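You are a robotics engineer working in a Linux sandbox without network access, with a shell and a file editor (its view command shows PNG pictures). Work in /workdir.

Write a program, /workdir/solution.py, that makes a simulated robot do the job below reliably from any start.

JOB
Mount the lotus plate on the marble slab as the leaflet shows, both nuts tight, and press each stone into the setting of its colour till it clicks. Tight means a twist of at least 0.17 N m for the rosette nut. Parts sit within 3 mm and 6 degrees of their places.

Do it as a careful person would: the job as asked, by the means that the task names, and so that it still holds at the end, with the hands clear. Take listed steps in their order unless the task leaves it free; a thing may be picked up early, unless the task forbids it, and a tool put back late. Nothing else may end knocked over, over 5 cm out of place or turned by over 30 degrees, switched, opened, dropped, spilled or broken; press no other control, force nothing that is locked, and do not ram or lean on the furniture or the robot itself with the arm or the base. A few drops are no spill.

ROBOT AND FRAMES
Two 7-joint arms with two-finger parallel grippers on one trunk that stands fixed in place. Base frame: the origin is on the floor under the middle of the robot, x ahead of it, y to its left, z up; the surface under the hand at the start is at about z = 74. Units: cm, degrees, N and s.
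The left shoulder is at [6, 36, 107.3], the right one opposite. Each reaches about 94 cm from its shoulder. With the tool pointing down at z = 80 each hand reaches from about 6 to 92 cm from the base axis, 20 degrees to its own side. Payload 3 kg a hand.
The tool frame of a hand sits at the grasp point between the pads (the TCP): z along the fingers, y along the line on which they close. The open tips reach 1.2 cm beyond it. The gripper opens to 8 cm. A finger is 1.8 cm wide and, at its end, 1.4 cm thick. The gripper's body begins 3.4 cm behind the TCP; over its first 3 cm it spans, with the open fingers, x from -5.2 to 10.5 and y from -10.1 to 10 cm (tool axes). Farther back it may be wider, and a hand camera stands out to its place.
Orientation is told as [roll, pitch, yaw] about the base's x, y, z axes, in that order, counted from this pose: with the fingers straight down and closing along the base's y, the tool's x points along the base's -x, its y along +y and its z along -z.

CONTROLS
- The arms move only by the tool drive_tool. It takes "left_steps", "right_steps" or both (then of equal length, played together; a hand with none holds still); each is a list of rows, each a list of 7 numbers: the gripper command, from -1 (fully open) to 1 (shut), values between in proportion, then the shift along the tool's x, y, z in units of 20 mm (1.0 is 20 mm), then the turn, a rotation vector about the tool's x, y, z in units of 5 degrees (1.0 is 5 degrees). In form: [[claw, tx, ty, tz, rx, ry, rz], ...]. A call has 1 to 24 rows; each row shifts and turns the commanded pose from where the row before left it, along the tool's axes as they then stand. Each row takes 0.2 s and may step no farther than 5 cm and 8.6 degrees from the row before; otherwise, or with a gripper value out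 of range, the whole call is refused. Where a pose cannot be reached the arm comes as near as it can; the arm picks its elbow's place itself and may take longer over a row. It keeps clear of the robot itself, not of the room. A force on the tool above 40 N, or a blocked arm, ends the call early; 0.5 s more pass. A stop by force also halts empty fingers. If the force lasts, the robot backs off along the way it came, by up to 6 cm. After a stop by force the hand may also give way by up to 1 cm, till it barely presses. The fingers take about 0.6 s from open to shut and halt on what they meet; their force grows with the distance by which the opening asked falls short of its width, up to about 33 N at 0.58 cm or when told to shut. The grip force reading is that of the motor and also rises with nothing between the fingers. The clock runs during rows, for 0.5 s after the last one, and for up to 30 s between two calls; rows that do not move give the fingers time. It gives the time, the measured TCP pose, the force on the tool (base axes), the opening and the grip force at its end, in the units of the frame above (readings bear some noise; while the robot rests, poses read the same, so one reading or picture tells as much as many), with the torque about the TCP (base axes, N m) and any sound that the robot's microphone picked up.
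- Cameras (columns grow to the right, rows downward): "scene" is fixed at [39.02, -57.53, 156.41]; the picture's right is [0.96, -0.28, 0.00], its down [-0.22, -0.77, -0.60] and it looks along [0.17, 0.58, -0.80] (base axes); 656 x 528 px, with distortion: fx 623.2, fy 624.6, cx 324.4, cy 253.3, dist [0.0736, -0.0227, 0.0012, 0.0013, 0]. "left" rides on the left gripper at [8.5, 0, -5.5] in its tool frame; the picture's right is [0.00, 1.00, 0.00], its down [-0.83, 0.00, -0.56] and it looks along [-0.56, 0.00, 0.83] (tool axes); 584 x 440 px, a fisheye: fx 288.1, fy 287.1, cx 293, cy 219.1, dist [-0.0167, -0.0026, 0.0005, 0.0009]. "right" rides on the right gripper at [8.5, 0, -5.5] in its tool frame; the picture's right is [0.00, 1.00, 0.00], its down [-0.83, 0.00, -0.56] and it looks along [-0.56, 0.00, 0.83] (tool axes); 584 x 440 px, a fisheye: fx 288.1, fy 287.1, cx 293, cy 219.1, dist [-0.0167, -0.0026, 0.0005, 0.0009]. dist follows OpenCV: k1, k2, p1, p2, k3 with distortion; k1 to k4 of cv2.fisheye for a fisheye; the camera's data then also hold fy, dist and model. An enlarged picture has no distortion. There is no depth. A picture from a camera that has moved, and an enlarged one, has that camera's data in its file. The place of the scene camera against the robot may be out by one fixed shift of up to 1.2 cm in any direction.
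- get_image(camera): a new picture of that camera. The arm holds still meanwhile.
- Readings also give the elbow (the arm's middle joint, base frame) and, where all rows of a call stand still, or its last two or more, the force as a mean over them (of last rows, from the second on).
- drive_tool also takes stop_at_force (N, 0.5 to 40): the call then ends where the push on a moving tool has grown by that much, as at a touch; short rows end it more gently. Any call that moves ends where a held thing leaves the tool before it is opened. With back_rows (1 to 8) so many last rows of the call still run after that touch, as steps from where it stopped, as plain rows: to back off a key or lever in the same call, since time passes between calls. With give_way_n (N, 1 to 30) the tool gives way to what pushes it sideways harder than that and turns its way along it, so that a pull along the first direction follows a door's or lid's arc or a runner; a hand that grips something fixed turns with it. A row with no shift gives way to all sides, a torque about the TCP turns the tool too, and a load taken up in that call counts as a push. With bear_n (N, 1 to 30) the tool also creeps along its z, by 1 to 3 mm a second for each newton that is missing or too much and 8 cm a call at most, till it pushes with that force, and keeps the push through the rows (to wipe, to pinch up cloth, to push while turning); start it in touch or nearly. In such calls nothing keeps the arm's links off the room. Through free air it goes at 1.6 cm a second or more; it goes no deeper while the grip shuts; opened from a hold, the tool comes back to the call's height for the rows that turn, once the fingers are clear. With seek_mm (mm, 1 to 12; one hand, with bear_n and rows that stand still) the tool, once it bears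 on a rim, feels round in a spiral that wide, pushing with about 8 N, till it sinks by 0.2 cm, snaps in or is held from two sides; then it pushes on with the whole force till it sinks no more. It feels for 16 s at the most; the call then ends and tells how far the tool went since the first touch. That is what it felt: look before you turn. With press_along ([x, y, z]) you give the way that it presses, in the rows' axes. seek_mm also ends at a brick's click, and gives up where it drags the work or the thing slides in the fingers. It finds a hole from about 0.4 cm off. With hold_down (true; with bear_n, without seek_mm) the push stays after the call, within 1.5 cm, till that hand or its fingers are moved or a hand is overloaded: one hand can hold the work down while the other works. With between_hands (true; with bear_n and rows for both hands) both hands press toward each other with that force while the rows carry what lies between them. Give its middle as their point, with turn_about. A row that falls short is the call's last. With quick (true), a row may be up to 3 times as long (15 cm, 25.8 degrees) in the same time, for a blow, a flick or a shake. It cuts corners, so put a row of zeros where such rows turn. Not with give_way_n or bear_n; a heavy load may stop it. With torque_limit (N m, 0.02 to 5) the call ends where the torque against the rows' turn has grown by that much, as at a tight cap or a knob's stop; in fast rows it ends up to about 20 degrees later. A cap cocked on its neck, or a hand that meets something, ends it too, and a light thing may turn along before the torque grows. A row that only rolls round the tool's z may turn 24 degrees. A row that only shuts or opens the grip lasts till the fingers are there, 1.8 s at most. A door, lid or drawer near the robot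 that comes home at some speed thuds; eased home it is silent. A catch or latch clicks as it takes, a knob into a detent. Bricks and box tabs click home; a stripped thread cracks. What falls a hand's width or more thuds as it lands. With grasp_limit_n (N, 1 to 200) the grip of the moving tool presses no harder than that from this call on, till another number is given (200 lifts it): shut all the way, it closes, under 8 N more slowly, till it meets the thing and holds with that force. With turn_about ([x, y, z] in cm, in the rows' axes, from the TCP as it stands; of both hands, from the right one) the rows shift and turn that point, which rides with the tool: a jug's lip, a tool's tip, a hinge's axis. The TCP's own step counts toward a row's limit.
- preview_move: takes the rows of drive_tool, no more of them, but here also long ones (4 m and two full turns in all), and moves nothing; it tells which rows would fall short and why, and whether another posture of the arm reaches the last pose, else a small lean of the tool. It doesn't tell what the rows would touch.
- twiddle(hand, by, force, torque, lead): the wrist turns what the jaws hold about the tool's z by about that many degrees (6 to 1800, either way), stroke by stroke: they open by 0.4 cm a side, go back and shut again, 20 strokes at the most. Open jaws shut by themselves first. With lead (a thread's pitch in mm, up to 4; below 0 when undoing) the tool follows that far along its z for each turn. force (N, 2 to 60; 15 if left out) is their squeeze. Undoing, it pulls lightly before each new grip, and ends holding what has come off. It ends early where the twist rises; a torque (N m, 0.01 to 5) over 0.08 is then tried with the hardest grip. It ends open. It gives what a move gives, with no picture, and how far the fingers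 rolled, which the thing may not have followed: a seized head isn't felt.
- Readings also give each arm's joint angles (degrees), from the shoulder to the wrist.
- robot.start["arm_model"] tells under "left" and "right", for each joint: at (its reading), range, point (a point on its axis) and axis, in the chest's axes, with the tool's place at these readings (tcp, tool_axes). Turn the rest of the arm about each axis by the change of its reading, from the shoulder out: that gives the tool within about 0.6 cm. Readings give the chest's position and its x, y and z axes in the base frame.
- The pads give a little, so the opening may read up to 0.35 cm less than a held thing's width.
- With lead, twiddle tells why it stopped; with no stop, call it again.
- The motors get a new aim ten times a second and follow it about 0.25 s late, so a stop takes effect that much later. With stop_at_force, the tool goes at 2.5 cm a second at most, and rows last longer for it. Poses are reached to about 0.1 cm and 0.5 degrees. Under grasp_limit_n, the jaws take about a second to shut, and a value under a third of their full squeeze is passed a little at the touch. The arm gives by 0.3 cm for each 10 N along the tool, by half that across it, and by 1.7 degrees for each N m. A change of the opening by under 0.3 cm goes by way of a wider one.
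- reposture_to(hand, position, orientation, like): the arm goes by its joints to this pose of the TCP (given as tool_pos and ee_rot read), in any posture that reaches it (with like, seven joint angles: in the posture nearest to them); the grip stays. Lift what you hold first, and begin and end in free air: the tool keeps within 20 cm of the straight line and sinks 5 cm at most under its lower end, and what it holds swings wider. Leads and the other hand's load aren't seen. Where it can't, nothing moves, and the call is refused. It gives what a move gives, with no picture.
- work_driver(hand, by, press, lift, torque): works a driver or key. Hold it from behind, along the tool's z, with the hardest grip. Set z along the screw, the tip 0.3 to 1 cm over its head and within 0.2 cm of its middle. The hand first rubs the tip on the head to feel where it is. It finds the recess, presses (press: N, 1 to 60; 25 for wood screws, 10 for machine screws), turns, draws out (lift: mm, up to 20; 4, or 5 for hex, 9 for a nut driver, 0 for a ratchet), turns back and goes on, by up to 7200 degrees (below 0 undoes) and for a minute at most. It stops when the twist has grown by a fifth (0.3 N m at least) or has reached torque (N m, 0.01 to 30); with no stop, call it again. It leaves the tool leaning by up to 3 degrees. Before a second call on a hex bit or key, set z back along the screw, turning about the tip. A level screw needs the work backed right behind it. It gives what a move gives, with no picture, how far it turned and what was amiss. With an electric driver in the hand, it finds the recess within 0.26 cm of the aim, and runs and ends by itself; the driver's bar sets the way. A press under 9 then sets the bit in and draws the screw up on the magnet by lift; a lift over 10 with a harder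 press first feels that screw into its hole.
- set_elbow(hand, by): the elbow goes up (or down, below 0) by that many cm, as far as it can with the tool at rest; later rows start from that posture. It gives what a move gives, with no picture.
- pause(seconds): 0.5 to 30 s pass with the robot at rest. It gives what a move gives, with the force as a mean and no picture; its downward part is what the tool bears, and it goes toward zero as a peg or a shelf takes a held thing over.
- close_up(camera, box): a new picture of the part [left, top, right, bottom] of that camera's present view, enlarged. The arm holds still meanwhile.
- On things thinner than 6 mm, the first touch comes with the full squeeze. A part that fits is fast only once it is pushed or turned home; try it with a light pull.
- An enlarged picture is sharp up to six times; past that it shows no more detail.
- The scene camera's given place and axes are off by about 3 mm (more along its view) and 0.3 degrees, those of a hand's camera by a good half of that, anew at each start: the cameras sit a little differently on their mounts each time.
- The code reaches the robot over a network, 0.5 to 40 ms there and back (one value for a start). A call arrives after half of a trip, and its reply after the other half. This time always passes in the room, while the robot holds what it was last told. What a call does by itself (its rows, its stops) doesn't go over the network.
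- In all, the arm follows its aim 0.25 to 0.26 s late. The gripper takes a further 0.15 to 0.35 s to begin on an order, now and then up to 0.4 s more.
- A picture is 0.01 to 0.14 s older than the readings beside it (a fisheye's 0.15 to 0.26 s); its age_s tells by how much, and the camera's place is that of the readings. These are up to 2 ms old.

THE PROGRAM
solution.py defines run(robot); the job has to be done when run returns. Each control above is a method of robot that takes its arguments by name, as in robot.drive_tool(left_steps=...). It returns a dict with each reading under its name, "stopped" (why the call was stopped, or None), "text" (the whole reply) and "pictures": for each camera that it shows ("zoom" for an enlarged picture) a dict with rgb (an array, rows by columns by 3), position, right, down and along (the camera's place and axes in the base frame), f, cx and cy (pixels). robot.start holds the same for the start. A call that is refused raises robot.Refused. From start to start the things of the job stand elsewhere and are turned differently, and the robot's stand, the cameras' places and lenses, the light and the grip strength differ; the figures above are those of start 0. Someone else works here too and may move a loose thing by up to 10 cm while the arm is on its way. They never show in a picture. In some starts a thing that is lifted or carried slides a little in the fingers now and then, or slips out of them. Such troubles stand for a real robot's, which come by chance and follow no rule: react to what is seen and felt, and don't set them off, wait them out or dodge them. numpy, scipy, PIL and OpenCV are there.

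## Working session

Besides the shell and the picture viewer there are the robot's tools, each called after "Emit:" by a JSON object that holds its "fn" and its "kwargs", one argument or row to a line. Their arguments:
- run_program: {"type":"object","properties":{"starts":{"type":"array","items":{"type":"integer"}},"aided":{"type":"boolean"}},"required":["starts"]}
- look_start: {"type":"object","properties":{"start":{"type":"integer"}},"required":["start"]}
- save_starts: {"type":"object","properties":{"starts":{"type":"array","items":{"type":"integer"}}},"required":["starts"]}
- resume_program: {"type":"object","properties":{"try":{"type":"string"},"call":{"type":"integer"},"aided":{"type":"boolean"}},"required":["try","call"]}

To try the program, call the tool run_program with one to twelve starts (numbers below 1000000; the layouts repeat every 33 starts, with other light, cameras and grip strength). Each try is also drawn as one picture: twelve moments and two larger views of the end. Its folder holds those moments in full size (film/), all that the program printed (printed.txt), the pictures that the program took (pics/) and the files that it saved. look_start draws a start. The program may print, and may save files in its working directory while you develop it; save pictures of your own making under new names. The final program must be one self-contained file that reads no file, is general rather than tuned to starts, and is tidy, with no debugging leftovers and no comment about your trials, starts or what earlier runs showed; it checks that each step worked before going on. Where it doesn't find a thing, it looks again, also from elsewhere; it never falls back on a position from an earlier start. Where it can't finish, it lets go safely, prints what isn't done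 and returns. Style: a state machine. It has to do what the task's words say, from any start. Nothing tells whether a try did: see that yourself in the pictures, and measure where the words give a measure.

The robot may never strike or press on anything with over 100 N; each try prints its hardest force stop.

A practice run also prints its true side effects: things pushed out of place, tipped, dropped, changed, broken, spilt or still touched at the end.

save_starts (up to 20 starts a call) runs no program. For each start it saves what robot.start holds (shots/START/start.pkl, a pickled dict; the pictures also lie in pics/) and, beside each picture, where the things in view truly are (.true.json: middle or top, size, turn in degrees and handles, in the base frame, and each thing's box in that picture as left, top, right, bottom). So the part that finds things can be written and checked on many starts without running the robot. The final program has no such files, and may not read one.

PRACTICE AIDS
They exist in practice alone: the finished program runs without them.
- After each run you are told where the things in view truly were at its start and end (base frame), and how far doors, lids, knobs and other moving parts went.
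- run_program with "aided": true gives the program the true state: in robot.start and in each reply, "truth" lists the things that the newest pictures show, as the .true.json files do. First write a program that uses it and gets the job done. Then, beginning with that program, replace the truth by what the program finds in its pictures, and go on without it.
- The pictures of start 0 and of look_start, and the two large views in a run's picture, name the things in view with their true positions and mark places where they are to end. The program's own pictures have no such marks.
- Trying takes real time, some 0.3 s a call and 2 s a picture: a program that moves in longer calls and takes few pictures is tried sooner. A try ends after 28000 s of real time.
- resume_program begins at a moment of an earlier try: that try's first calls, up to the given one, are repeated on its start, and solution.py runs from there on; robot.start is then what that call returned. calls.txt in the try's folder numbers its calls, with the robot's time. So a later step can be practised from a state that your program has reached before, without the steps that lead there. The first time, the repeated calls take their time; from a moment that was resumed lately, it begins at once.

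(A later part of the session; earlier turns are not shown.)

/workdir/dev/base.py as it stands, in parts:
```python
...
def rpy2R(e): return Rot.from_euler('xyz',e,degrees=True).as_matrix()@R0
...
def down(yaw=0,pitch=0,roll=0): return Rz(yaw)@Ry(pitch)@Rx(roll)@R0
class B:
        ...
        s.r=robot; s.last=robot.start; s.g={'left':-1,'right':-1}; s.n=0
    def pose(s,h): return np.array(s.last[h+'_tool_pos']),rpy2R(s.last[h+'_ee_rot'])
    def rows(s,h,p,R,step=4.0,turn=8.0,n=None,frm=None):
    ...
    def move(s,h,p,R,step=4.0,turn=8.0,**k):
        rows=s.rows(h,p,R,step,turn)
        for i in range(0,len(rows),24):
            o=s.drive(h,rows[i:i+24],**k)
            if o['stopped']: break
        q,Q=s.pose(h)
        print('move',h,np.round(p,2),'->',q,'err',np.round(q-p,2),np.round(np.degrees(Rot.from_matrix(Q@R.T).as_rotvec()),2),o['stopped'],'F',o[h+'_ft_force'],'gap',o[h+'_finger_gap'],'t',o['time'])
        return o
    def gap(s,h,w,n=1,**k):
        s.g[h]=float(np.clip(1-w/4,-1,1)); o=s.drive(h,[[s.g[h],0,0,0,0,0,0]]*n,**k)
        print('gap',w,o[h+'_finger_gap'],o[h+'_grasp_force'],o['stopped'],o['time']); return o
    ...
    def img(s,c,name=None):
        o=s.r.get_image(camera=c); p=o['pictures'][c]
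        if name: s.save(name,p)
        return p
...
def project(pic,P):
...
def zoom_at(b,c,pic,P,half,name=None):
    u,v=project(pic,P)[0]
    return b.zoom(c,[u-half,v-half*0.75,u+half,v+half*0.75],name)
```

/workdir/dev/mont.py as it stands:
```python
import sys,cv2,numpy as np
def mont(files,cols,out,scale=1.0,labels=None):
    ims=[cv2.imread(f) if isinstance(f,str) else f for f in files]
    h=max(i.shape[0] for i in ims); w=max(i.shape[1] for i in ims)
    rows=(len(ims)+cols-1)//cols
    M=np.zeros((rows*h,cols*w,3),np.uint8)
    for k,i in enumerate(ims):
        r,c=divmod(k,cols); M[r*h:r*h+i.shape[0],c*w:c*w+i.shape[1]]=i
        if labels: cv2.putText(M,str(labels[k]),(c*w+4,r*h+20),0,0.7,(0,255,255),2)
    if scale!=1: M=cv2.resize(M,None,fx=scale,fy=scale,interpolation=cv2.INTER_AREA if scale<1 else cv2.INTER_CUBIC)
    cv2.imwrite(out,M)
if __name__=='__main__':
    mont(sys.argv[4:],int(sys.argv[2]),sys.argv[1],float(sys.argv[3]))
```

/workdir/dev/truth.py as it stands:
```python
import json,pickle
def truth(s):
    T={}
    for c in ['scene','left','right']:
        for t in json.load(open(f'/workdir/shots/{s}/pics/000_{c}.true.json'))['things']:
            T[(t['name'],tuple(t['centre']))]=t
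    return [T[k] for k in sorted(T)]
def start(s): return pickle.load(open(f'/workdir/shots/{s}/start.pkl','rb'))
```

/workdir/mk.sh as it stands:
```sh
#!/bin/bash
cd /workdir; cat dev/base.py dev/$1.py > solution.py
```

View /workdir/view/a.png

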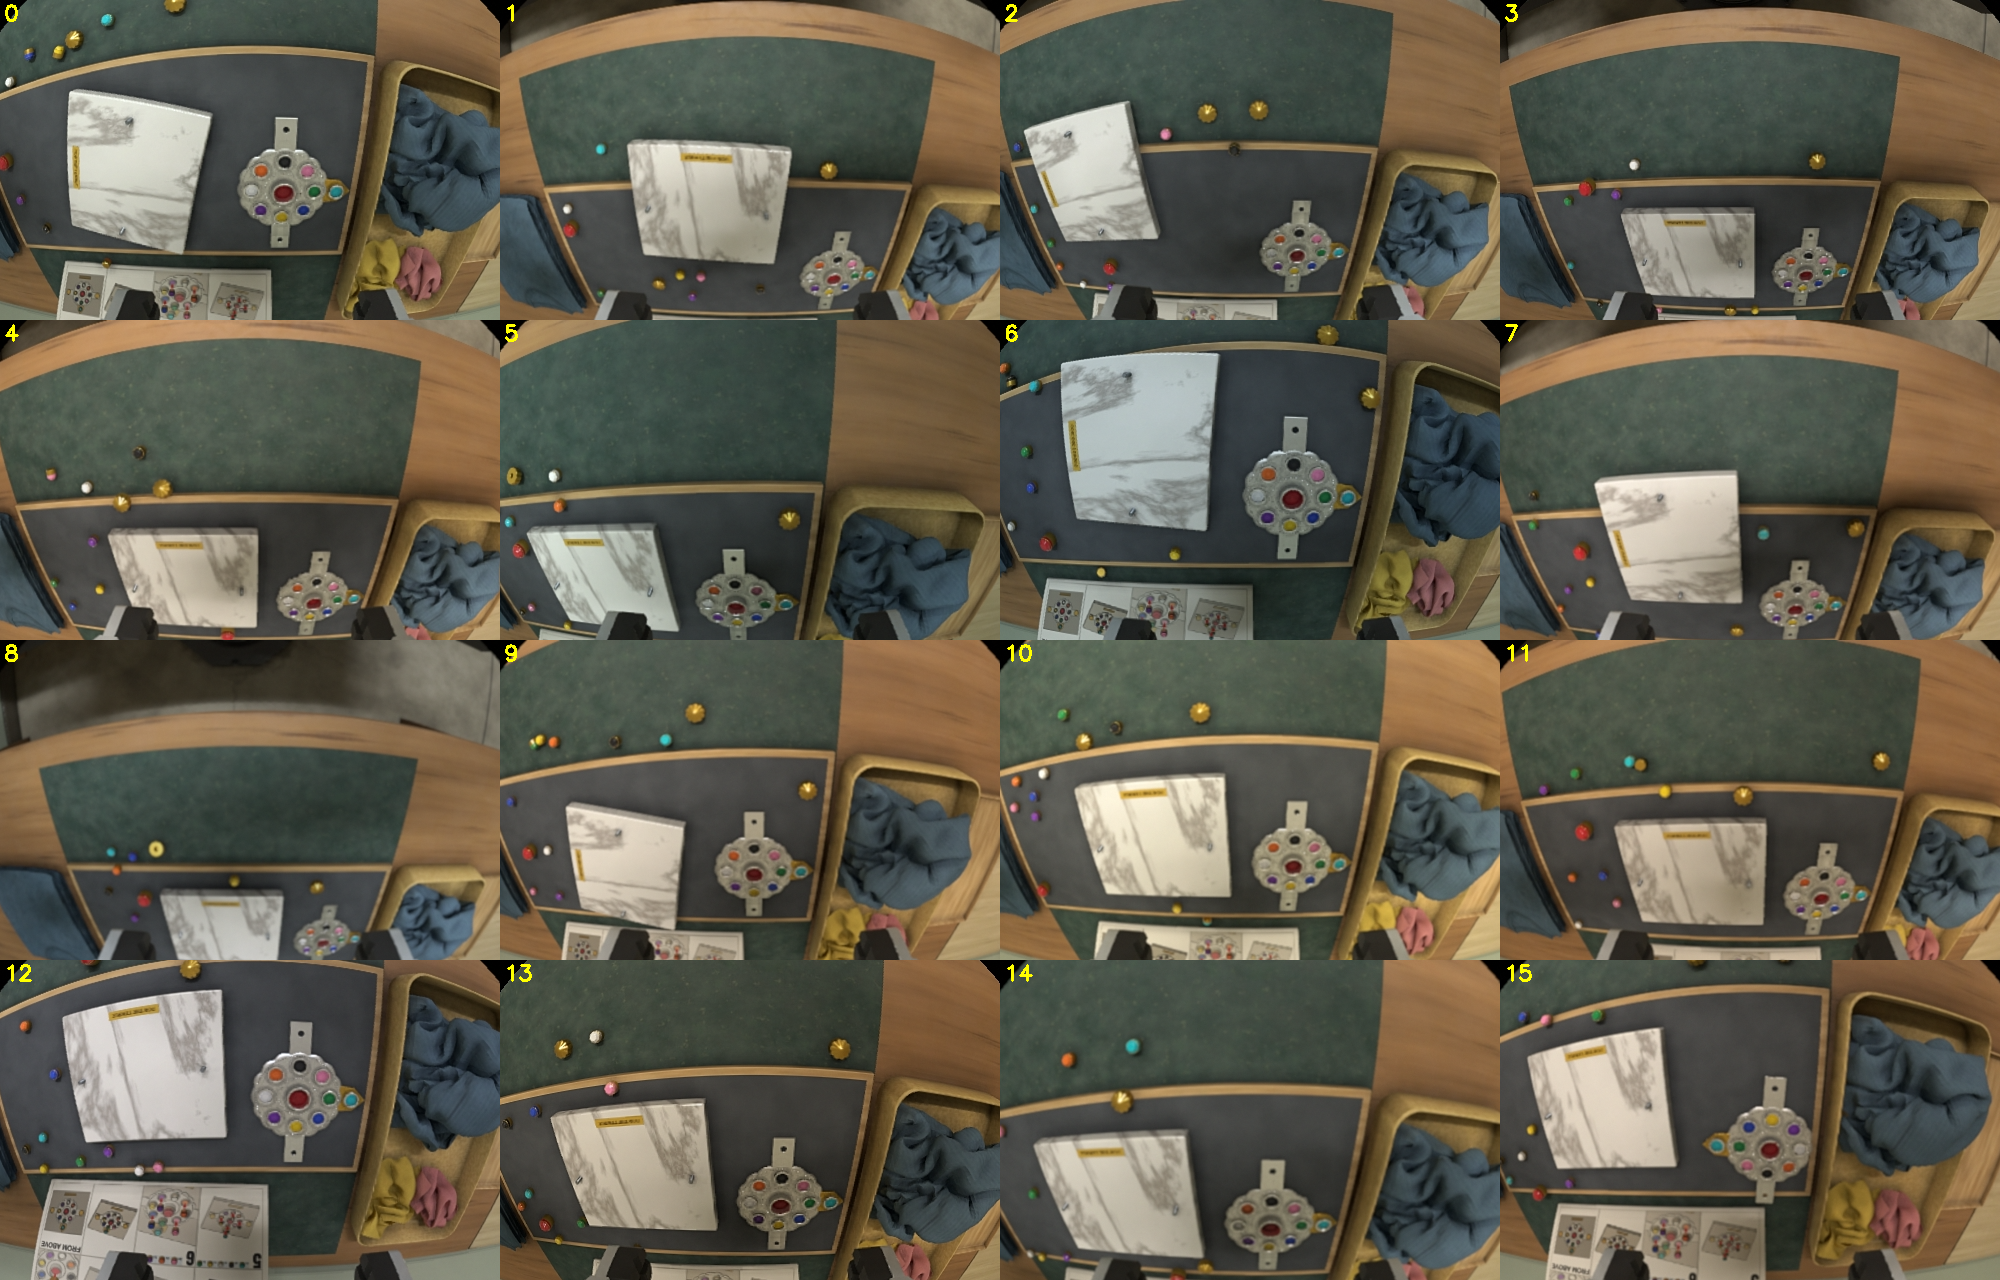

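View /workdir/view/b.png

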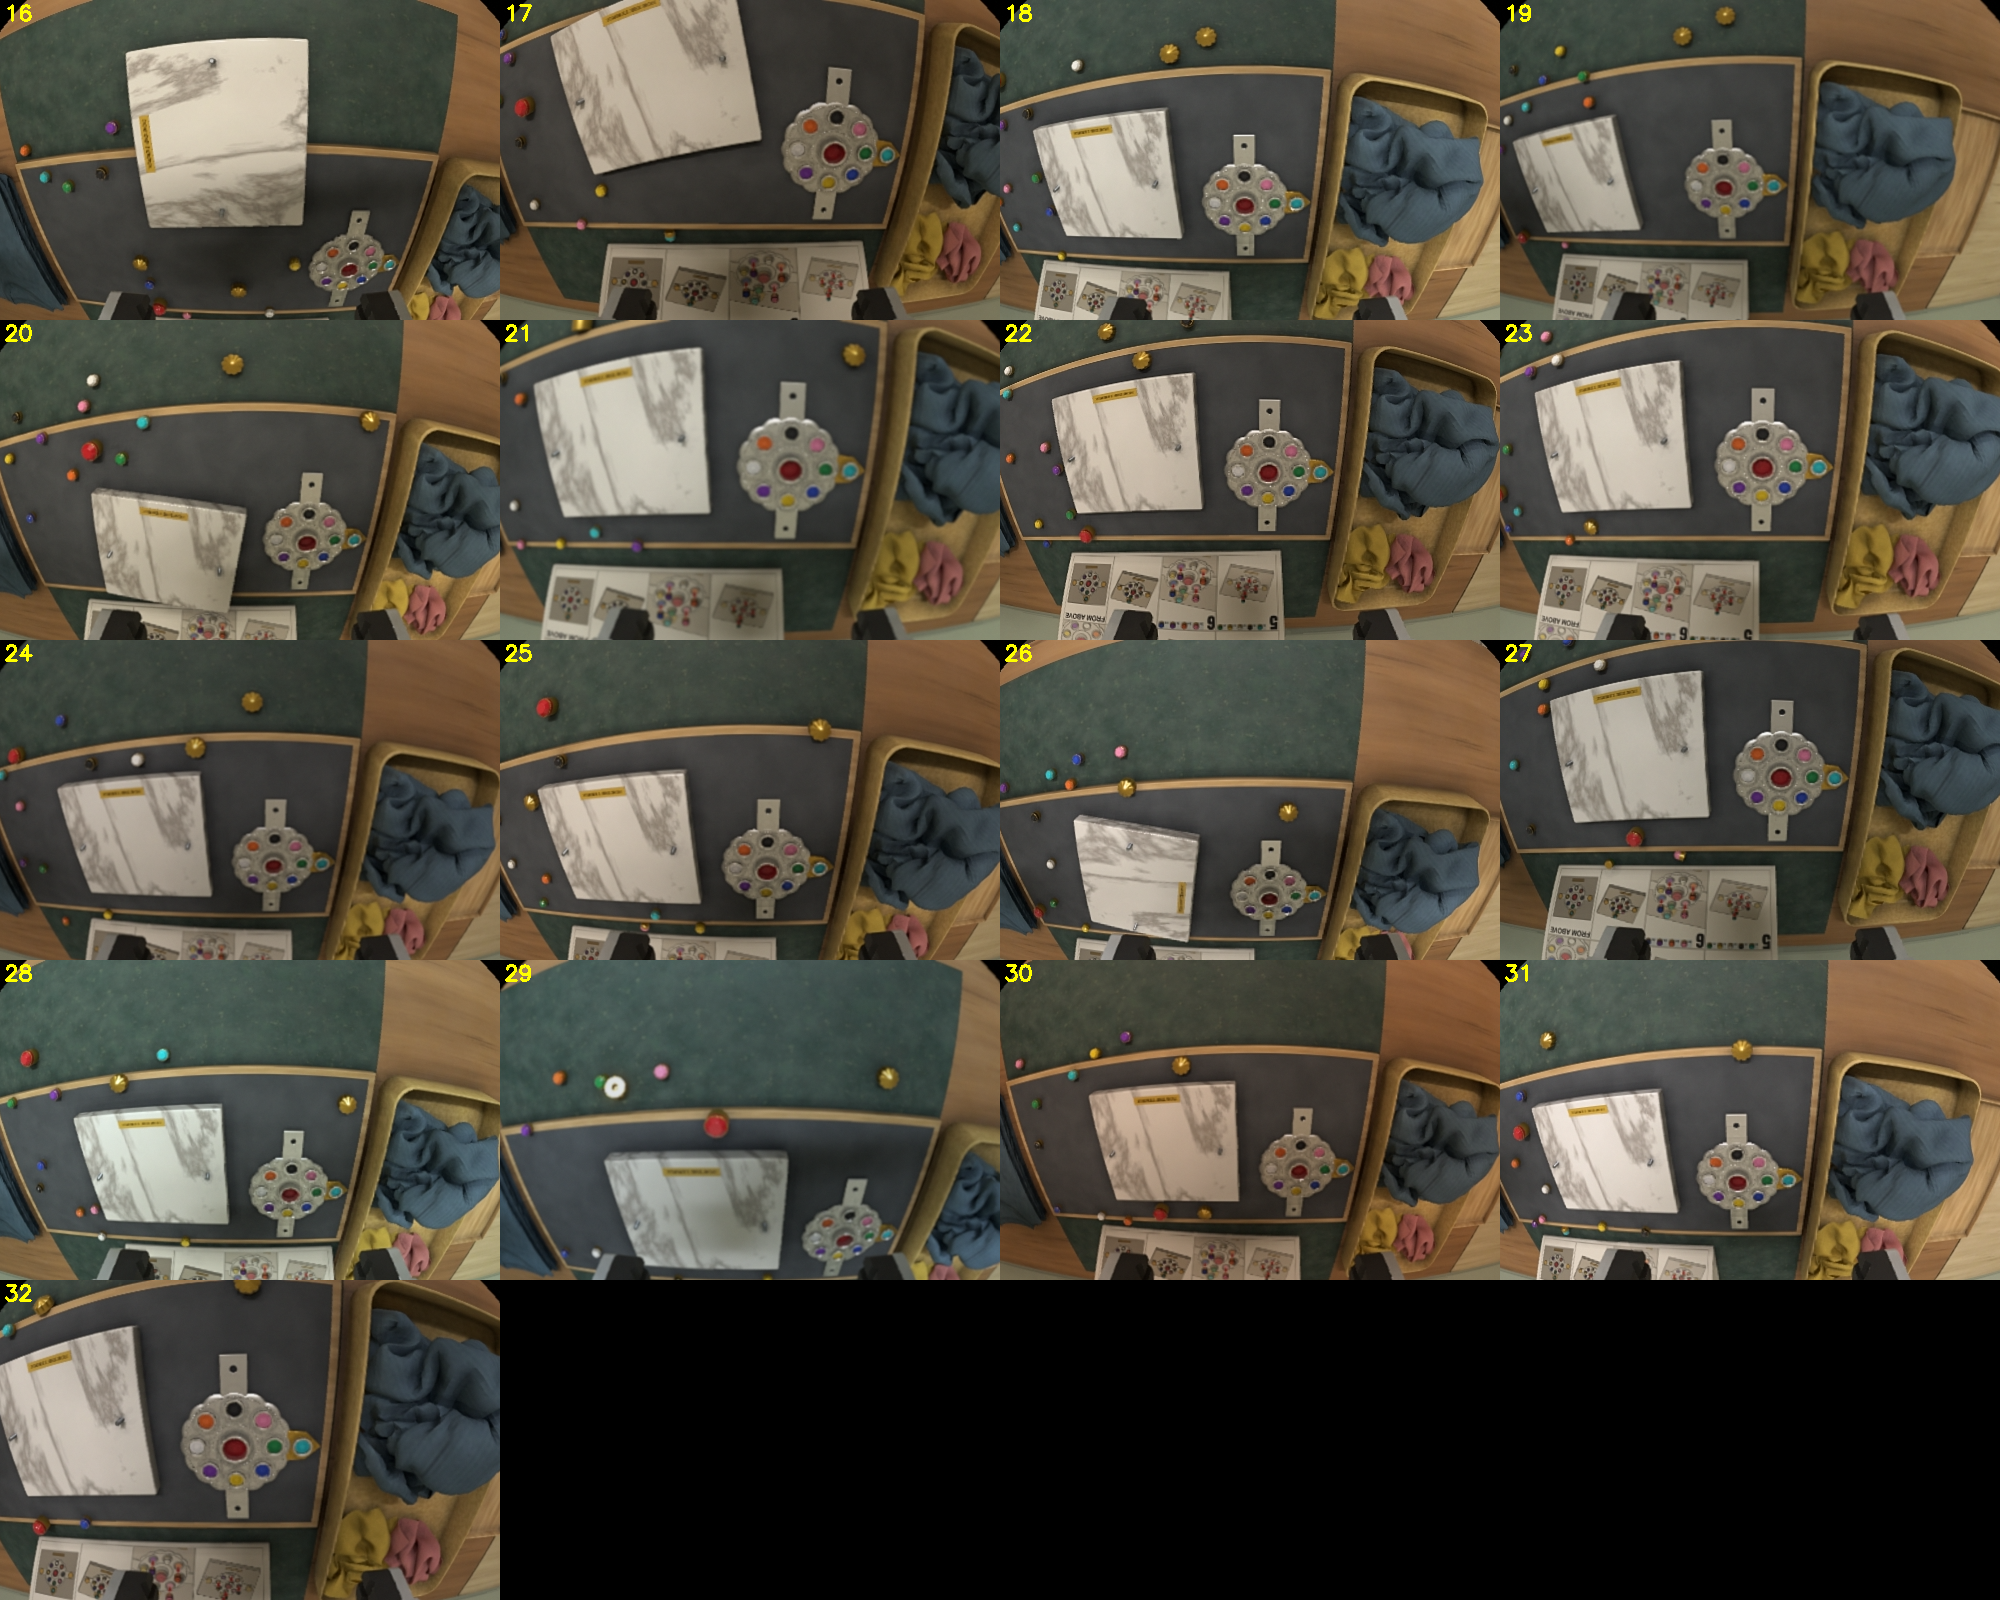

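```bash
cd /workdir; cat > dev/e2.py <<'E'
def run(robot):
    b=B(robot)
    b.move('left',[55,16,105],down(-90,-55))
    b.move('right',[55,-8,101],down())
    def shot(name,big=True):
        robot.pause(seconds=0.5)
        b.last=robot.pause(seconds=0.5)
        p=b.img('left',name)
        q,R=b.pose('right')
        if big: zoom_at(b,'left',p,q-R[:,2]*7,170,name+'_big')
        zoom_at(b,'left',p,q-R[:,2]*1.5,55,name+'_z')
        return p
    shot('side')
    p=b.img('right','own'); q,R=b.pose('right')
    b.move('right',[55,-8,101],down(90))
    shot('front')
    b.gap('right',2.0,4)
    shot('front2',False)
    p=b.img('right','own2'); q,R=b.pose('right'); zoom_at(b,'right',p,q,60,'own2z')
    b.gap('right',0,4)
    shot('front0',False)
    p=b.img('right','own0'); q,R=b.pose('right'); zoom_at(b,'right',p,q,60,'own0z')
    b.gap('right',8,4)
    b.move('right',[55,-8,101],down(40))
    shot('obl')
    q,R=b.pose('right')
    p=b.img('left'); zoom_at(b,'left',p,q+R[:,1]*4,25,'pad1');zoom_at(b,'left',p,q-R[:,1]*4,25,'pad2')
E
./mk.sh e2
```

```text
(no output)
```

Emit:
{"fn": "run_program", "kwargs": {
  "starts": [0],
  "aided": true
}}

```text
start 0: the program ran to its end; ended at 26 s after 38 calls; force stops 0; side effects: none; picture: runs/004_start0/film.png
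truly, at the start (base frame, cm): marble slab middle [67.5, -0.8, 77.0], turned -16.0 degrees; lotus plate middle [70.5, 22.8, 76.0], turned 0.0 degrees; rosette nut middle [44.7, 7.6, 74.9], turned 53.0 degrees; rosette nut middle [46.7, -7.1, 74.9], turned -29.0 degrees; white stone middle [49.7, -21.1, 74.8], turned -170.0 degrees; purple stone middle [70.7, -25.5, 76.0], turned 105.0 degrees; orange stone middle [85.9, -10.9, 74.8], turned 82.0 degrees; teal stone middle [45.3, -1.5, 74.8], turned 47.0 degrees; pink stone middle [46.6, -25.6, 74.8], turned 2.0 degrees; green stone middle [48.2, -29.5, 74.8], turned -45.0 degrees; black stone middle [77.1, -21.5, 76.0], turned -8.0 degrees; red stone middle [62.8, -25.8, 76.5], turned 0.0 degrees; blue stone middle [46.5, -15.9, 74.8], turned 90.0 degrees; yellow stone middle [47.9, -9.9, 74.8], turned 59.0 degrees; grey work board middle [67.0, 0.0, 74.6], turned -90.0 degrees; blue work t-shirt middle [64.9, 44.1, 79.0]
truly, at the end (base frame, cm): marble slab middle [67.5, -0.8, 77.0], turned -16.0 degrees; lotus plate middle [70.5, 22.8, 76.0], turned 0.0 degrees; rosette nut middle [44.7, 7.6, 74.9], turned 53.0 degrees; rosette nut middle [46.7, -7.1, 74.9], turned -29.0 degrees; white stone middle [49.7, -21.1, 74.8], turned -170.0 degrees; purple stone middle [70.7, -25.5, 76.0], turned 105.0 degrees; orange stone middle [85.9, -10.9, 74.8], turned 82.0 degrees; teal stone middle [45.3, -1.5, 74.8], turned 47.0 degrees; pink stone middle [46.6, -25.6, 74.8], turned 2.0 degrees; green stone middle [48.2, -29.5, 74.8], turned -45.0 degrees; black stone middle [77.1, -21.5, 76.0], turned -8.0 degrees; red stone middle [62.8, -25.8, 76.5], turned 0.0 degrees; blue stone middle [46.5, -15.9, 74.8], turned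 90.0 degrees; yellow stone middle [47.9, -9.9, 74.8], turned 59.0 degrees; grey work board middle [67.0, 0.0, 74.6], turned -90.0 degrees; blue work t-shirt middle [64.9, 44.1, 79.0]
move left [ 55  16 105] -> [ 55.01  15.95 105.01] err [ 0.01 -0.05  0.01] [ 0.1  -0.4  -0.03] None F [0.3, -0.6, -1.5] gap 7.96 t 3.2
move right [ 55  -8 101] -> [ 55.1   -8.03 101.05] err [ 0.1  -0.03  0.05] [-0.1  0.1  0.1] None F [-0.2, 0.4, 0.1] gap 8.01 t 4.8
move right [ 55  -8 101] -> [ 54.91  -7.9  100.92] err [-0.09  0.1  -0.08] [-0.2  0.1  0.1] None F [-0.2, -0.8, 0.1] gap 8.01 t 9.8
gap 2.0 1.96 0.0 None 14.0
gap 0 0.0 25.5 None 17.6
gap 8 7.98 0.1 None 21.6
move right [ 55  -8 101] -> [ 54.92  -8.07 101.03] err [-0.08 -0.07  0.03] [ 0.21 -0.09 -0.2 ] None F [-0.3, 1.3, -0.2] gap 7.98 t 23.5
```

```bash
cd /workdir; cat > dev/util.py <<'E'
import pickle,sys,cv2,numpy as np
sys.path.insert(0,'/workdir/dev')
from base import *
from mont import mont
def L(run,n):
    import glob
    d=sorted(glob.glob(f'/workdir/runs/{run}*'))[0]
    return pickle.load(open(f'{d}/{n}.pkl','rb'))
def bgr(p): return np.ascontiguousarray(p['rgb'][:,:,::-1])
def ortho(p,o,ex,ey,xr,yr,res,grid=1.0):
    xs=np.arange(xr[0],xr[1],res); ys=np.arange(yr[0],yr[1],res)
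    X,Y=np.meshgrid(xs,ys); P=np.array(o)+X[...,None]*np.array(ex)+Y[...,None]*np.array(ey)
    uv=project(p,P.reshape(-1,3)).reshape(*X.shape,2).astype(np.float32)
    im=cv2.remap(bgr(p),uv[...,0],uv[...,1],cv2.INTER_CUBIC)
    if grid:
        ov=im.copy()
        for x in np.arange(np.ceil(xr[0]/grid)*grid,xr[1],grid):
            u=int(round((x-xr[0])/res)); cv2.line(ov,(u,0),(u,im.shape[0]),(0,0,255) if abs(x)<1e-6 else (255,255,0),1); cv2.putText(im,'%g'%x,(u+2,12),0,0.4,(0,0,255),1);cv2.putText(ov,'%g'%x,(u+2,12),0,0.4,(0,0,255),1)
        for y in np.arange(np.ceil(yr[0]/grid)*grid,yr[1],grid):
            v=int(round((y-yr[0])/res)); cv2.line(ov,(0,v),(im.shape[1],v),(0,0,255) if abs(y)<1e-6 else (255,255,0),1); cv2.putText(im,'%g'%y,(2,v-2),0,0.4,(0,0,255),1);cv2.putText(ov,'%g'%y,(2,v-2),0,0.4,(0,0,255),1)
        im=cv2.addWeighted(im,0.65,ov,0.35,0)
    return im
def hp(p,h): return np.array(p['state'][h+'_tool_pos']),rpy2R(p['state'][h+'_ee_rot'])
E
python3 - <<'E'
import sys; sys.path.insert(0,'dev')
from util import *
ims=[]
p=L('004','front_big'); q,R=hp(p,'right')
# yaw 90: tool x along base -y ; viewer sees closing plane
ims.append(ortho(p,q,R[:,1],R[:,2],(-14,14),(-24,4),0.035))
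p=L('004','side_big'); q,R=hp(p,'right')
ims.append(ortho(p,q,R[:,0],R[:,2],(-12,16),(-24,4),0.035))
mont(ims,2,'view/a.png')
ims=[]
for n in ['front_z','front2_z','front0_z']:
    p=L('004',n); q,R=hp(p,'right'); ims.append(ortho(p,q,R[:,1],R[:,2],(-5,5),(-6,3),0.0171))
for n in ['side_z','obl_z','pad1','pad2','own2z','own0z']: ims.append(bgr(L('004',n)))
mont(ims,3,'view/b.png')
E
```

```text
(no output)
```

View /workdir/view/a.png

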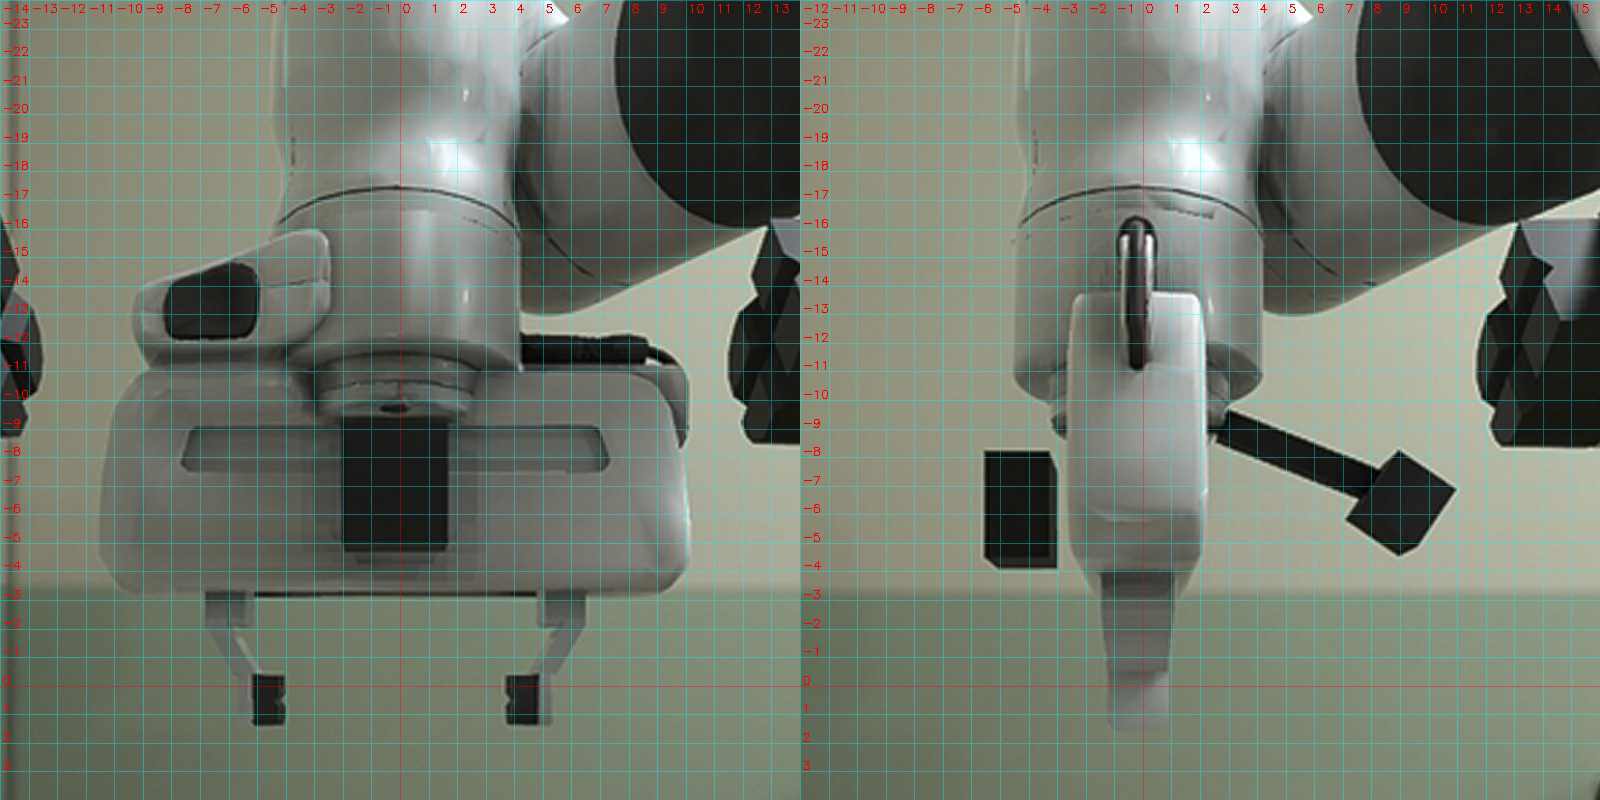

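View /workdir/view/b.png

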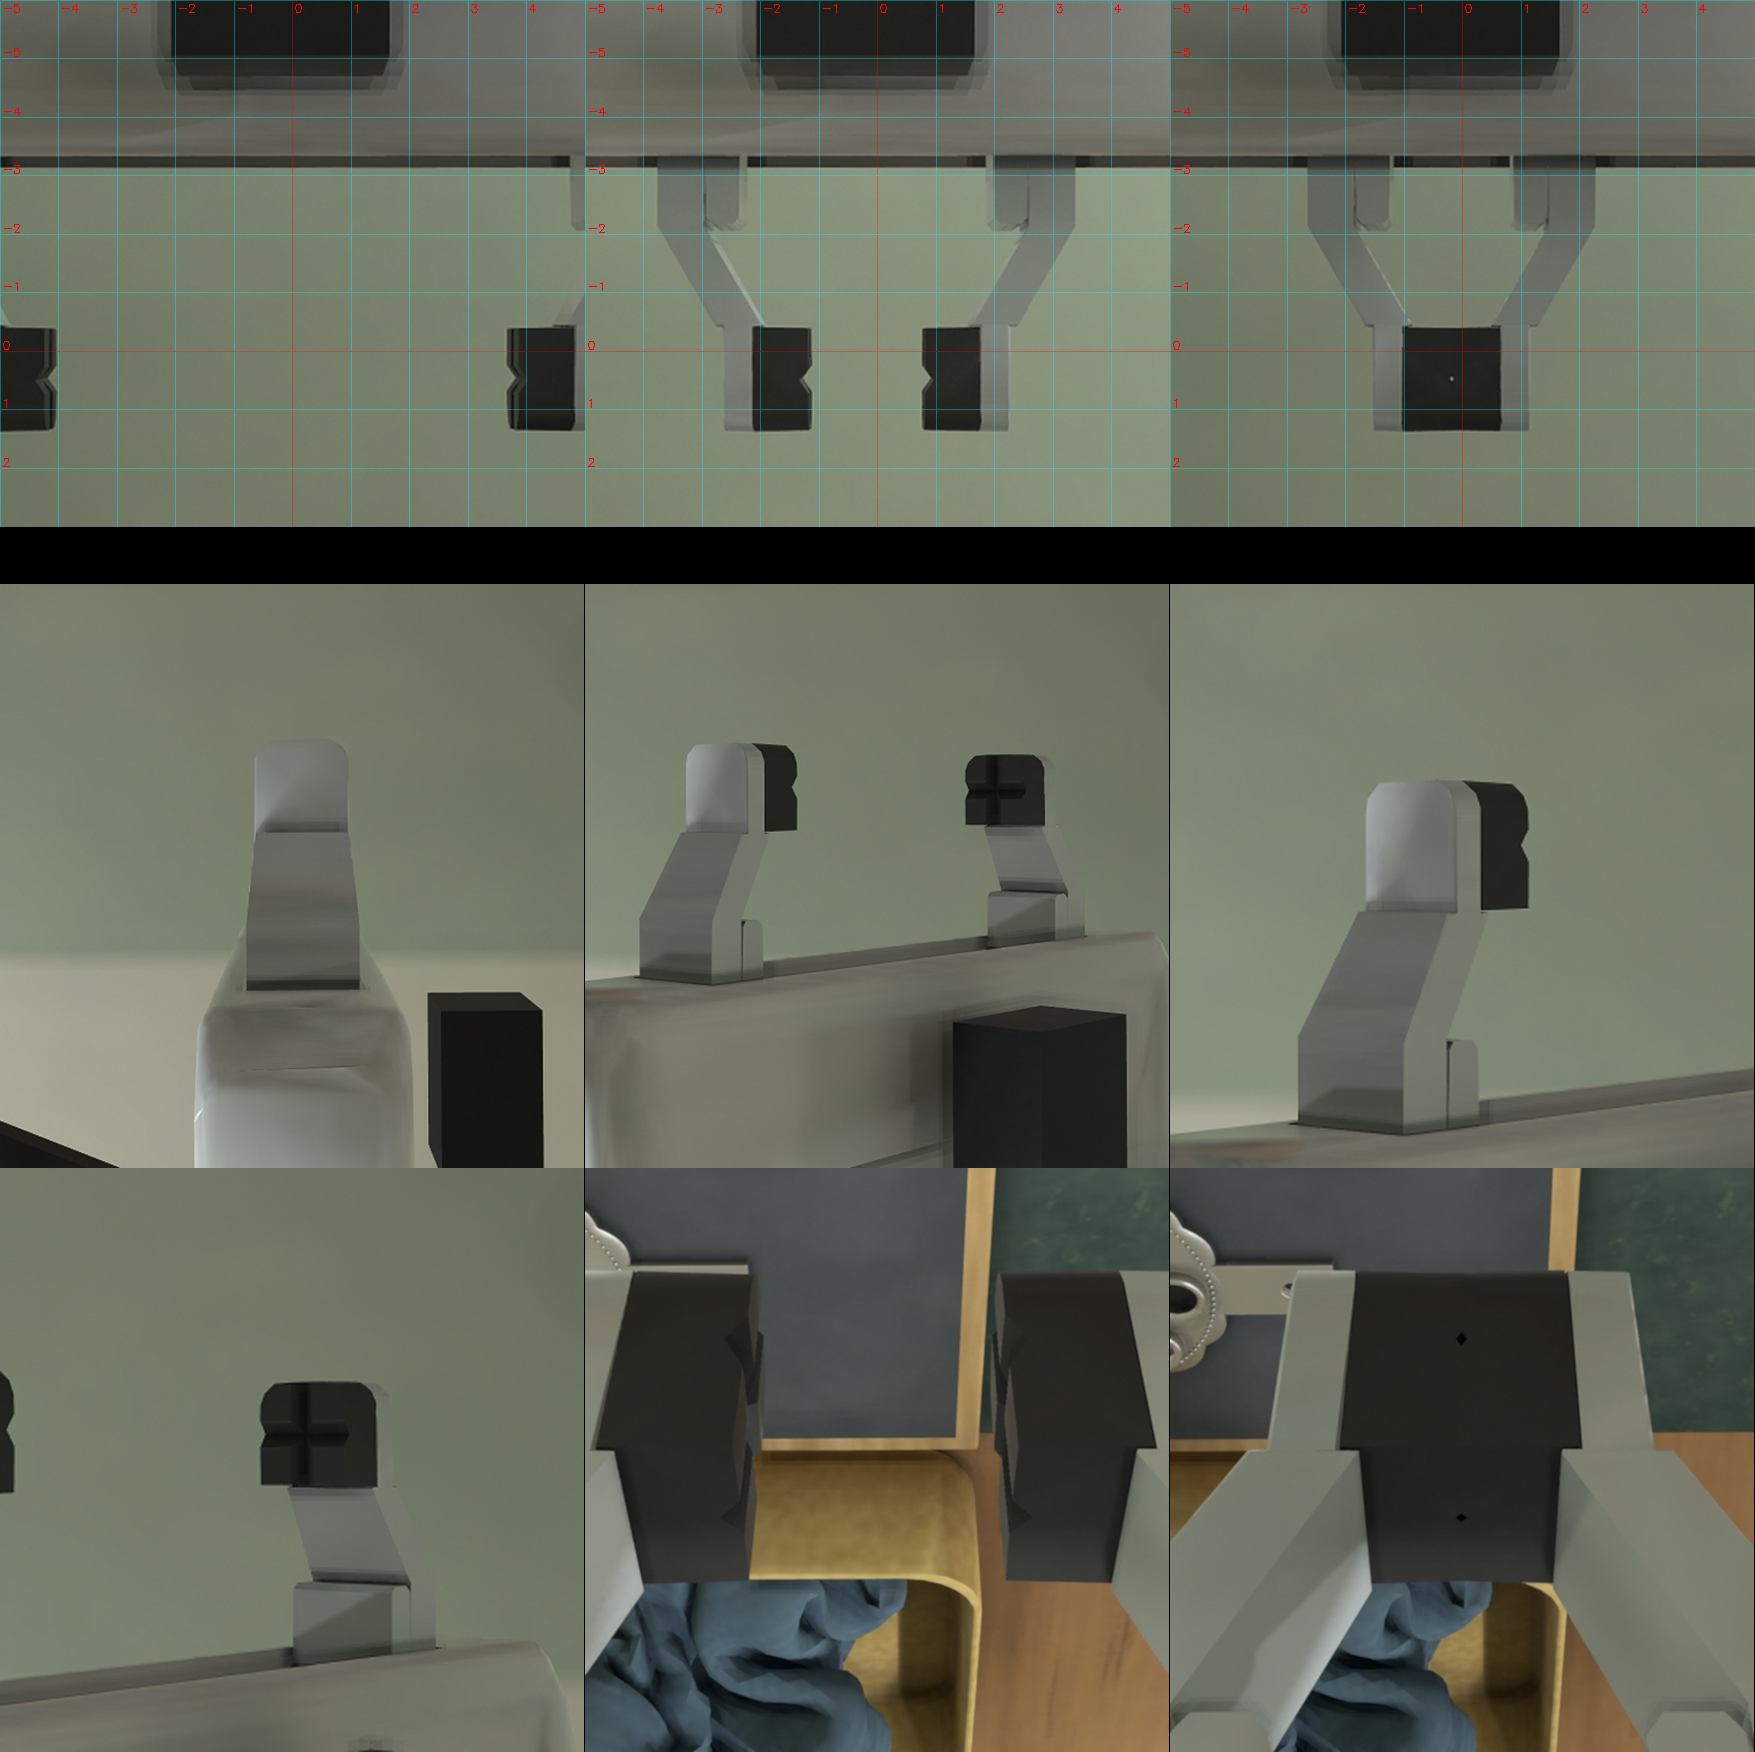

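```bash
cd /workdir/dev; python3 - <<'E'
from truth import *
import numpy as np
S=np.array([[6,36],[6,-36]])
def d(p): return np.linalg.norm(S-np.array(p[:2]),axis=1)
rows=[]
for s in range(33):
    T=truth(s)
    pl=[t for t in T if t['name']=='lotus plate'][0]
    bx=pl['centre'][0]-3.5 if s!=15 else 72
    for t in T:
        if ('stone' in t['name'] or 'nut' in t['name']) and (d(t['centre']).min()>80 or t['centre'][0]-bx>16): rows.append((round(d(t['centre']).min(),1),s,t['name'],t['centre'],t['tilt'],'dx board',round(t['centre'][0]-bx,1)))
        if t['name'] in('plaque leaflet','washing basket'): print(s,t,bx)
    sl=[t for t in T if t['name']=='marble slab'][0]
    a=np.radians(sl['yaw']); ex=np.array([np.cos(a),np.sin(a)]); ey=np.array([-ex[1],ex[0]]); c=np.array(sl['centre'][:2])
    print(s,'c',d(c).round(0),'teal',d(c+7.4*ey).round(0),'studs',d(c+8.5*ex).round(0),d(c-8.5*ex).round(0),'plate',d(pl['centre']).round(0))
for r in sorted(rows,reverse=True): print(r)
E
```

```text
0 c [72. 71.] teal [70. 76.] studs [80. 77.] [63. 65.] plate [66. 87.]
1 c [61. 60.] teal [67. 66.] studs [66. 55.] [57. 66.] plate [66. 87.]
2 c [77. 64.] teal [72. 67.] studs [84. 72.] [71. 56.] plate [76. 95.]
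3 c [73. 68.] teal [79. 74.] studs [78. 64.] [68. 72.] plate [67. 84.]
4 c [77. 72.] teal [83. 79.] studs [82. 69.] [73. 76.] plate [72. 88.]
5 c [74. 74.] teal [81. 81.] studs [79. 71.] [71. 79.] plate [71. 91.]
6 c [73. 69.] teal [70. 74.] studs [81. 77.] [66. 63.] plate [72. 88.]
7 c [67. 58.] teal [63. 62.] studs [74. 65.] [61. 50.] plate [69. 81.]
8 c [79. 79.] teal [85. 85.] studs [83. 75.] [75. 83.] plate [76. 95.]
9 c [77. 71.] teal [75. 76.] studs [85. 78.] [69. 64.] plate [67. 84.]
10 c [70. 70.] teal [76. 76.] studs [75. 66.] [66. 75.] plate [66. 87.]
11 c [74. 74.] teal [81. 81.] studs [79. 71.] [71. 79.] plate [71. 91.]
12 c [70. 70.] teal [76. 76.] studs [75. 66.] [66. 75.] plate [66. 87.]
13 c [69. 69.] teal [75. 75.] studs [74. 65.] [65. 74.] plate [66. 87.]
14 c [70. 70.] teal [76. 76.] studs [75. 66.] [66. 75.] plate [66. 87.]
15 c [77. 72.] teal [83. 79.] studs [82. 69.] [73. 76.] plate [75. 91.]
16 c [55. 58.] teal [51. 63.] studs [62. 65.] [49. 52.] plate [66. 87.]
17 {'name': 'plaque leaflet', 'centre': [96.0, 8.0, 87.3], 'size': [42.0, 19.3, 26.5], 'yaw': -89.0, 'tilt': 0, 'foot_top_z': [74.0, 100.5], 'box': [360, 268, 564, 414]} 67.0
17 c [66. 65.] teal [72. 72.] studs [72. 63.] [60. 69.] plate [66. 87.]
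18 c [70. 70.] teal [76. 76.] studs [75. 66.] [66. 75.] plate [66. 87.]
19 c [78. 67.] teal [84. 74.] studs [84. 65.] [73. 71.] plate [67. 84.]
20 c [76. 76.] teal [84. 82.] studs [80. 71.] [74. 81.] plate [66. 87.]
21 c [73. 68.] teal [79. 74.] studs [78. 64.] [68. 72.] plate [67. 84.]
22 c [70. 70.] teal [76. 76.] studs [75. 66.] [66. 75.] plate [66. 87.]
23 c [70. 70.] teal [76. 76.] studs [75. 66.] [66. 75.] plate [66. 87.]
24 c [70. 70.] teal [76. 76.] studs [75. 66.] [66. 75.] plate [66. 87.]
25 c [77. 72.] teal [83. 79.] studs [82. 69.] [73. 76.] plate [72. 88.]
26 c [78. 67.] teal [81. 63.] studs [70. 60.] [86. 74.] plate [69. 81.]
27 c [70. 70.] teal [76. 76.] studs [75. 66.] [66. 75.] plate [66. 87.]
28 c [70. 70.] teal [76. 76.] studs [75. 66.] [66. 75.] plate [66. 87.]
29 c [70. 70.] teal [76. 76.] studs [75. 66.] [66. 75.] plate [66. 87.]
30 c [70. 70.] teal [76. 76.] studs [75. 66.] [66. 75.] plate [66. 87.]
31 c [77. 72.] teal [83. 79.] studs [82. 69.] [73. 76.] plate [72. 88.]
32 {'name': 'washing basket', 'centre': [73.5, 44.4, 77.0], 'size': [22.8, 45.0, 6.0], 'yaw': -90.0, 'tilt': 0, 'foot_top_z': [74.0, 80.0], 'box': [502, 163, 611, 349]} 67.0
32 c [70. 70.] teal [76. 76.] studs [75. 66.] [66. 75.] plate [66. 87.]
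(np.float64(88.8), 8, 'pink stone', [91.3, -11.3, 76.0], 0, 'dx board', 14.3)
(np.float64(88.8), 2, 'yellow stone', [91.9, -13.3, 76.0], 0, 'dx board', 14.9)
(np.float64(88.7), 25, 'pink stone', [89.4, -5.7, 74.8], 90, 'dx board', 17.4)
(np.float64(88.0), 31, 'black stone', [86.9, -1.4, 76.0], 0, 'dx board', 14.9)
(np.float64(87.9), 8, 'white stone', [92.6, -21.1, 76.0], 0, 'dx board', 15.6)
(np.float64(87.4), 25, 'yellow stone', [87.8, 5.1, 76.0], 0, 'dx board', 15.8)
(np.float64(86.7), 2, 'purple stone', [90.5, -16.6, 76.0], 0, 'dx board', 13.5)
(np.float64(86.2), 6, 'yellow stone', [84.6, -0.6, 76.0], 0, 'dx board', 12.6)
(np.float64(86.2), 6, 'pink stone', [89.8, -15.8, 74.9], 128, 'dx board', 17.8)
(np.float64(85.8), 25, 'teal stone', [84.9, -2.2, 76.0], 0, 'dx board', 12.9)
(np.float64(85.8), 17, 'teal stone', [84.5, -1.4, 74.8], 90, 'dx board', 17.5)
(np.float64(85.8), 4, 'red stone', [84.2, 0.8, 76.5], 0, 'dx board', 12.2)
(np.float64(85.4), 2, 'white stone', [90.6, -24.0, 76.0], 0, 'dx board', 13.6)
(np.float64(84.6), 31, 'teal stone', [89.5, -22.1, 74.8], 90, 'dx board', 17.5)
(np.float64(84.3), 27, 'green stone', [85.5, -8.1, 74.9], 168, 'dx board', 18.5)
(np.float64(84.1), 31, 'yellow stone', [86.1, -10.4, 76.0], 0, 'dx board', 14.1)
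(np.float64(83.9), 4, 'orange stone', [87.3, -15.4, 76.0], 0, 'dx board', 15.3)
(np.float64(83.8), 10, 'teal stone', [84.3, 6.2, 74.8], 90, 'dx board', 17.3)
(np.float64(83.7), 27, 'pink stone', [83.9, 5.4, 74.8], 90, 'dx board', 16.9)
(np.float64(83.7), 0, 'orange stone', [85.9, -10.9, 74.8], 180, 'dx board', 18.9)
(np.float64(83.6), 3, 'rosette nut', [82.0, 1.1, 76.1], 0, 'dx board', 15.0)
(np.float64(83.5), 12, 'pink stone', [81.4, 0.1, 76.0], 0, 'dx board', 14.4)
(np.float64(83.3), 16, 'pink stone', [84.0, -6.8, 74.8], 0, 'dx board', 17.0)
(np.float64(82.9), 32, 'blue stone', [81.7, -2.3, 76.0], 0, 'dx board', 14.7)
(np.float64(82.8), 28, 'yellow stone', [81.9, 2.8, 76.0], 0, 'dx board', 14.9)
(np.float64(82.8), 8, 'green stone', [88.2, -26.2, 76.0], 0, 'dx board', 11.2)
(np.float64(82.8), 4, 'teal stone', [87.4, -21.1, 76.0], 0, 'dx board', 15.4)
(np.float64(82.7), 12, 'white stone', [82.0, -3.3, 76.0], 0, 'dx board', 15.0)
(np.float64(82.3), 24, 'orange stone', [87.5, -24.7, 74.8], 90, 'dx board', 20.5)
(np.float64(82.3), 14, 'red stone', [82.6, 5.8, 76.5], 0, 'dx board', 15.6)
(np.float64(82.3), 14, 'blue stone', [81.5, -3.3, 76.0], 0, 'dx board', 14.5)
(np.float64(82.0), 13, 'purple stone', [81.5, -3.9, 76.0], 0, 'dx board', 14.5)
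(np.float64(81.8), 21, 'purple stone', [81.9, -5.5, 76.0], 0, 'dx board', 14.9)
(np.float64(81.8), 15, 'red stone', [87.0, -24.7, 76.5], 0, 'dx board', 15.0)
(np.float64(81.6), 14, 'black stone', [82.9, -8.6, 76.0], 0, 'dx board', 15.9)
(np.float64(81.6), 10, 'yellow stone', [79.9, 1.3, 76.0], 0, 'dx board', 12.9)
(np.float64(81.4), 27, 'red stone', [79.5, -1.0, 76.5], 0, 'dx board', 12.5)
(np.float64(81.4), 15, 'purple stone', [84.8, -15.6, 76.0], 0, 'dx board', 12.8)
(np.float64(81.3), 31, 'purple stone', [87.0, -29.6, 76.0], 0, 'dx board', 15.0)
(np.float64(81.3), 5, 'yellow stone', [84.4, -14.4, 76.0], 0, 'dx board', 12.4)
(np.float64(81.2), 29, 'black stone', [81.5, -6.0, 76.0], 0, 'dx board', 14.5)
(np.float64(81.2), 2, 'red stone', [84.2, -14.3, 76.5], 0, 'dx board', 7.2)
(np.float64(81.1), 3, 'yellow stone', [81.5, 6.4, 76.0], 0, 'dx board', 14.5)
(np.float64(80.9), 7, 'white stone', [84.9, -18.0, 74.8], 90, 'dx board', 17.9)
(np.float64(80.8), 24, 'yellow stone', [82.7, -10.5, 76.0], 0, 'dx board', 15.7)
(np.float64(80.5), 3, 'pink stone', [84.0, -15.9, 74.8], 0, 'dx board', 17.0)
(np.float64(80.4), 30, 'red stone', [79.4, -3.3, 76.5], 0, 'dx board', 12.4)
(np.float64(80.2), 30, 'orange stone', [82.2, -11.1, 76.0], 0, 'dx board', 15.2)
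(np.float64(80.1), 30, 'rosette nut', [79.8, 4.9, 76.1], 0, 'dx board', 12.8)
(np.float64(80.1), 16, 'white stone', [81.3, 8.8, 76.0], 0, 'dx board', 14.3)
(np.float64(80.0), 32, 'red stone', [82.4, -12.2, 76.5], 0, 'dx board', 15.4)
(np.float64(79.5), 19, 'pink stone', [83.9, -20.0, 74.8], 0, 'dx board', 16.9)
(np.float64(78.8), 22, 'blue stone', [83.9, -24.2, 74.8], 0, 'dx board', 16.9)
```

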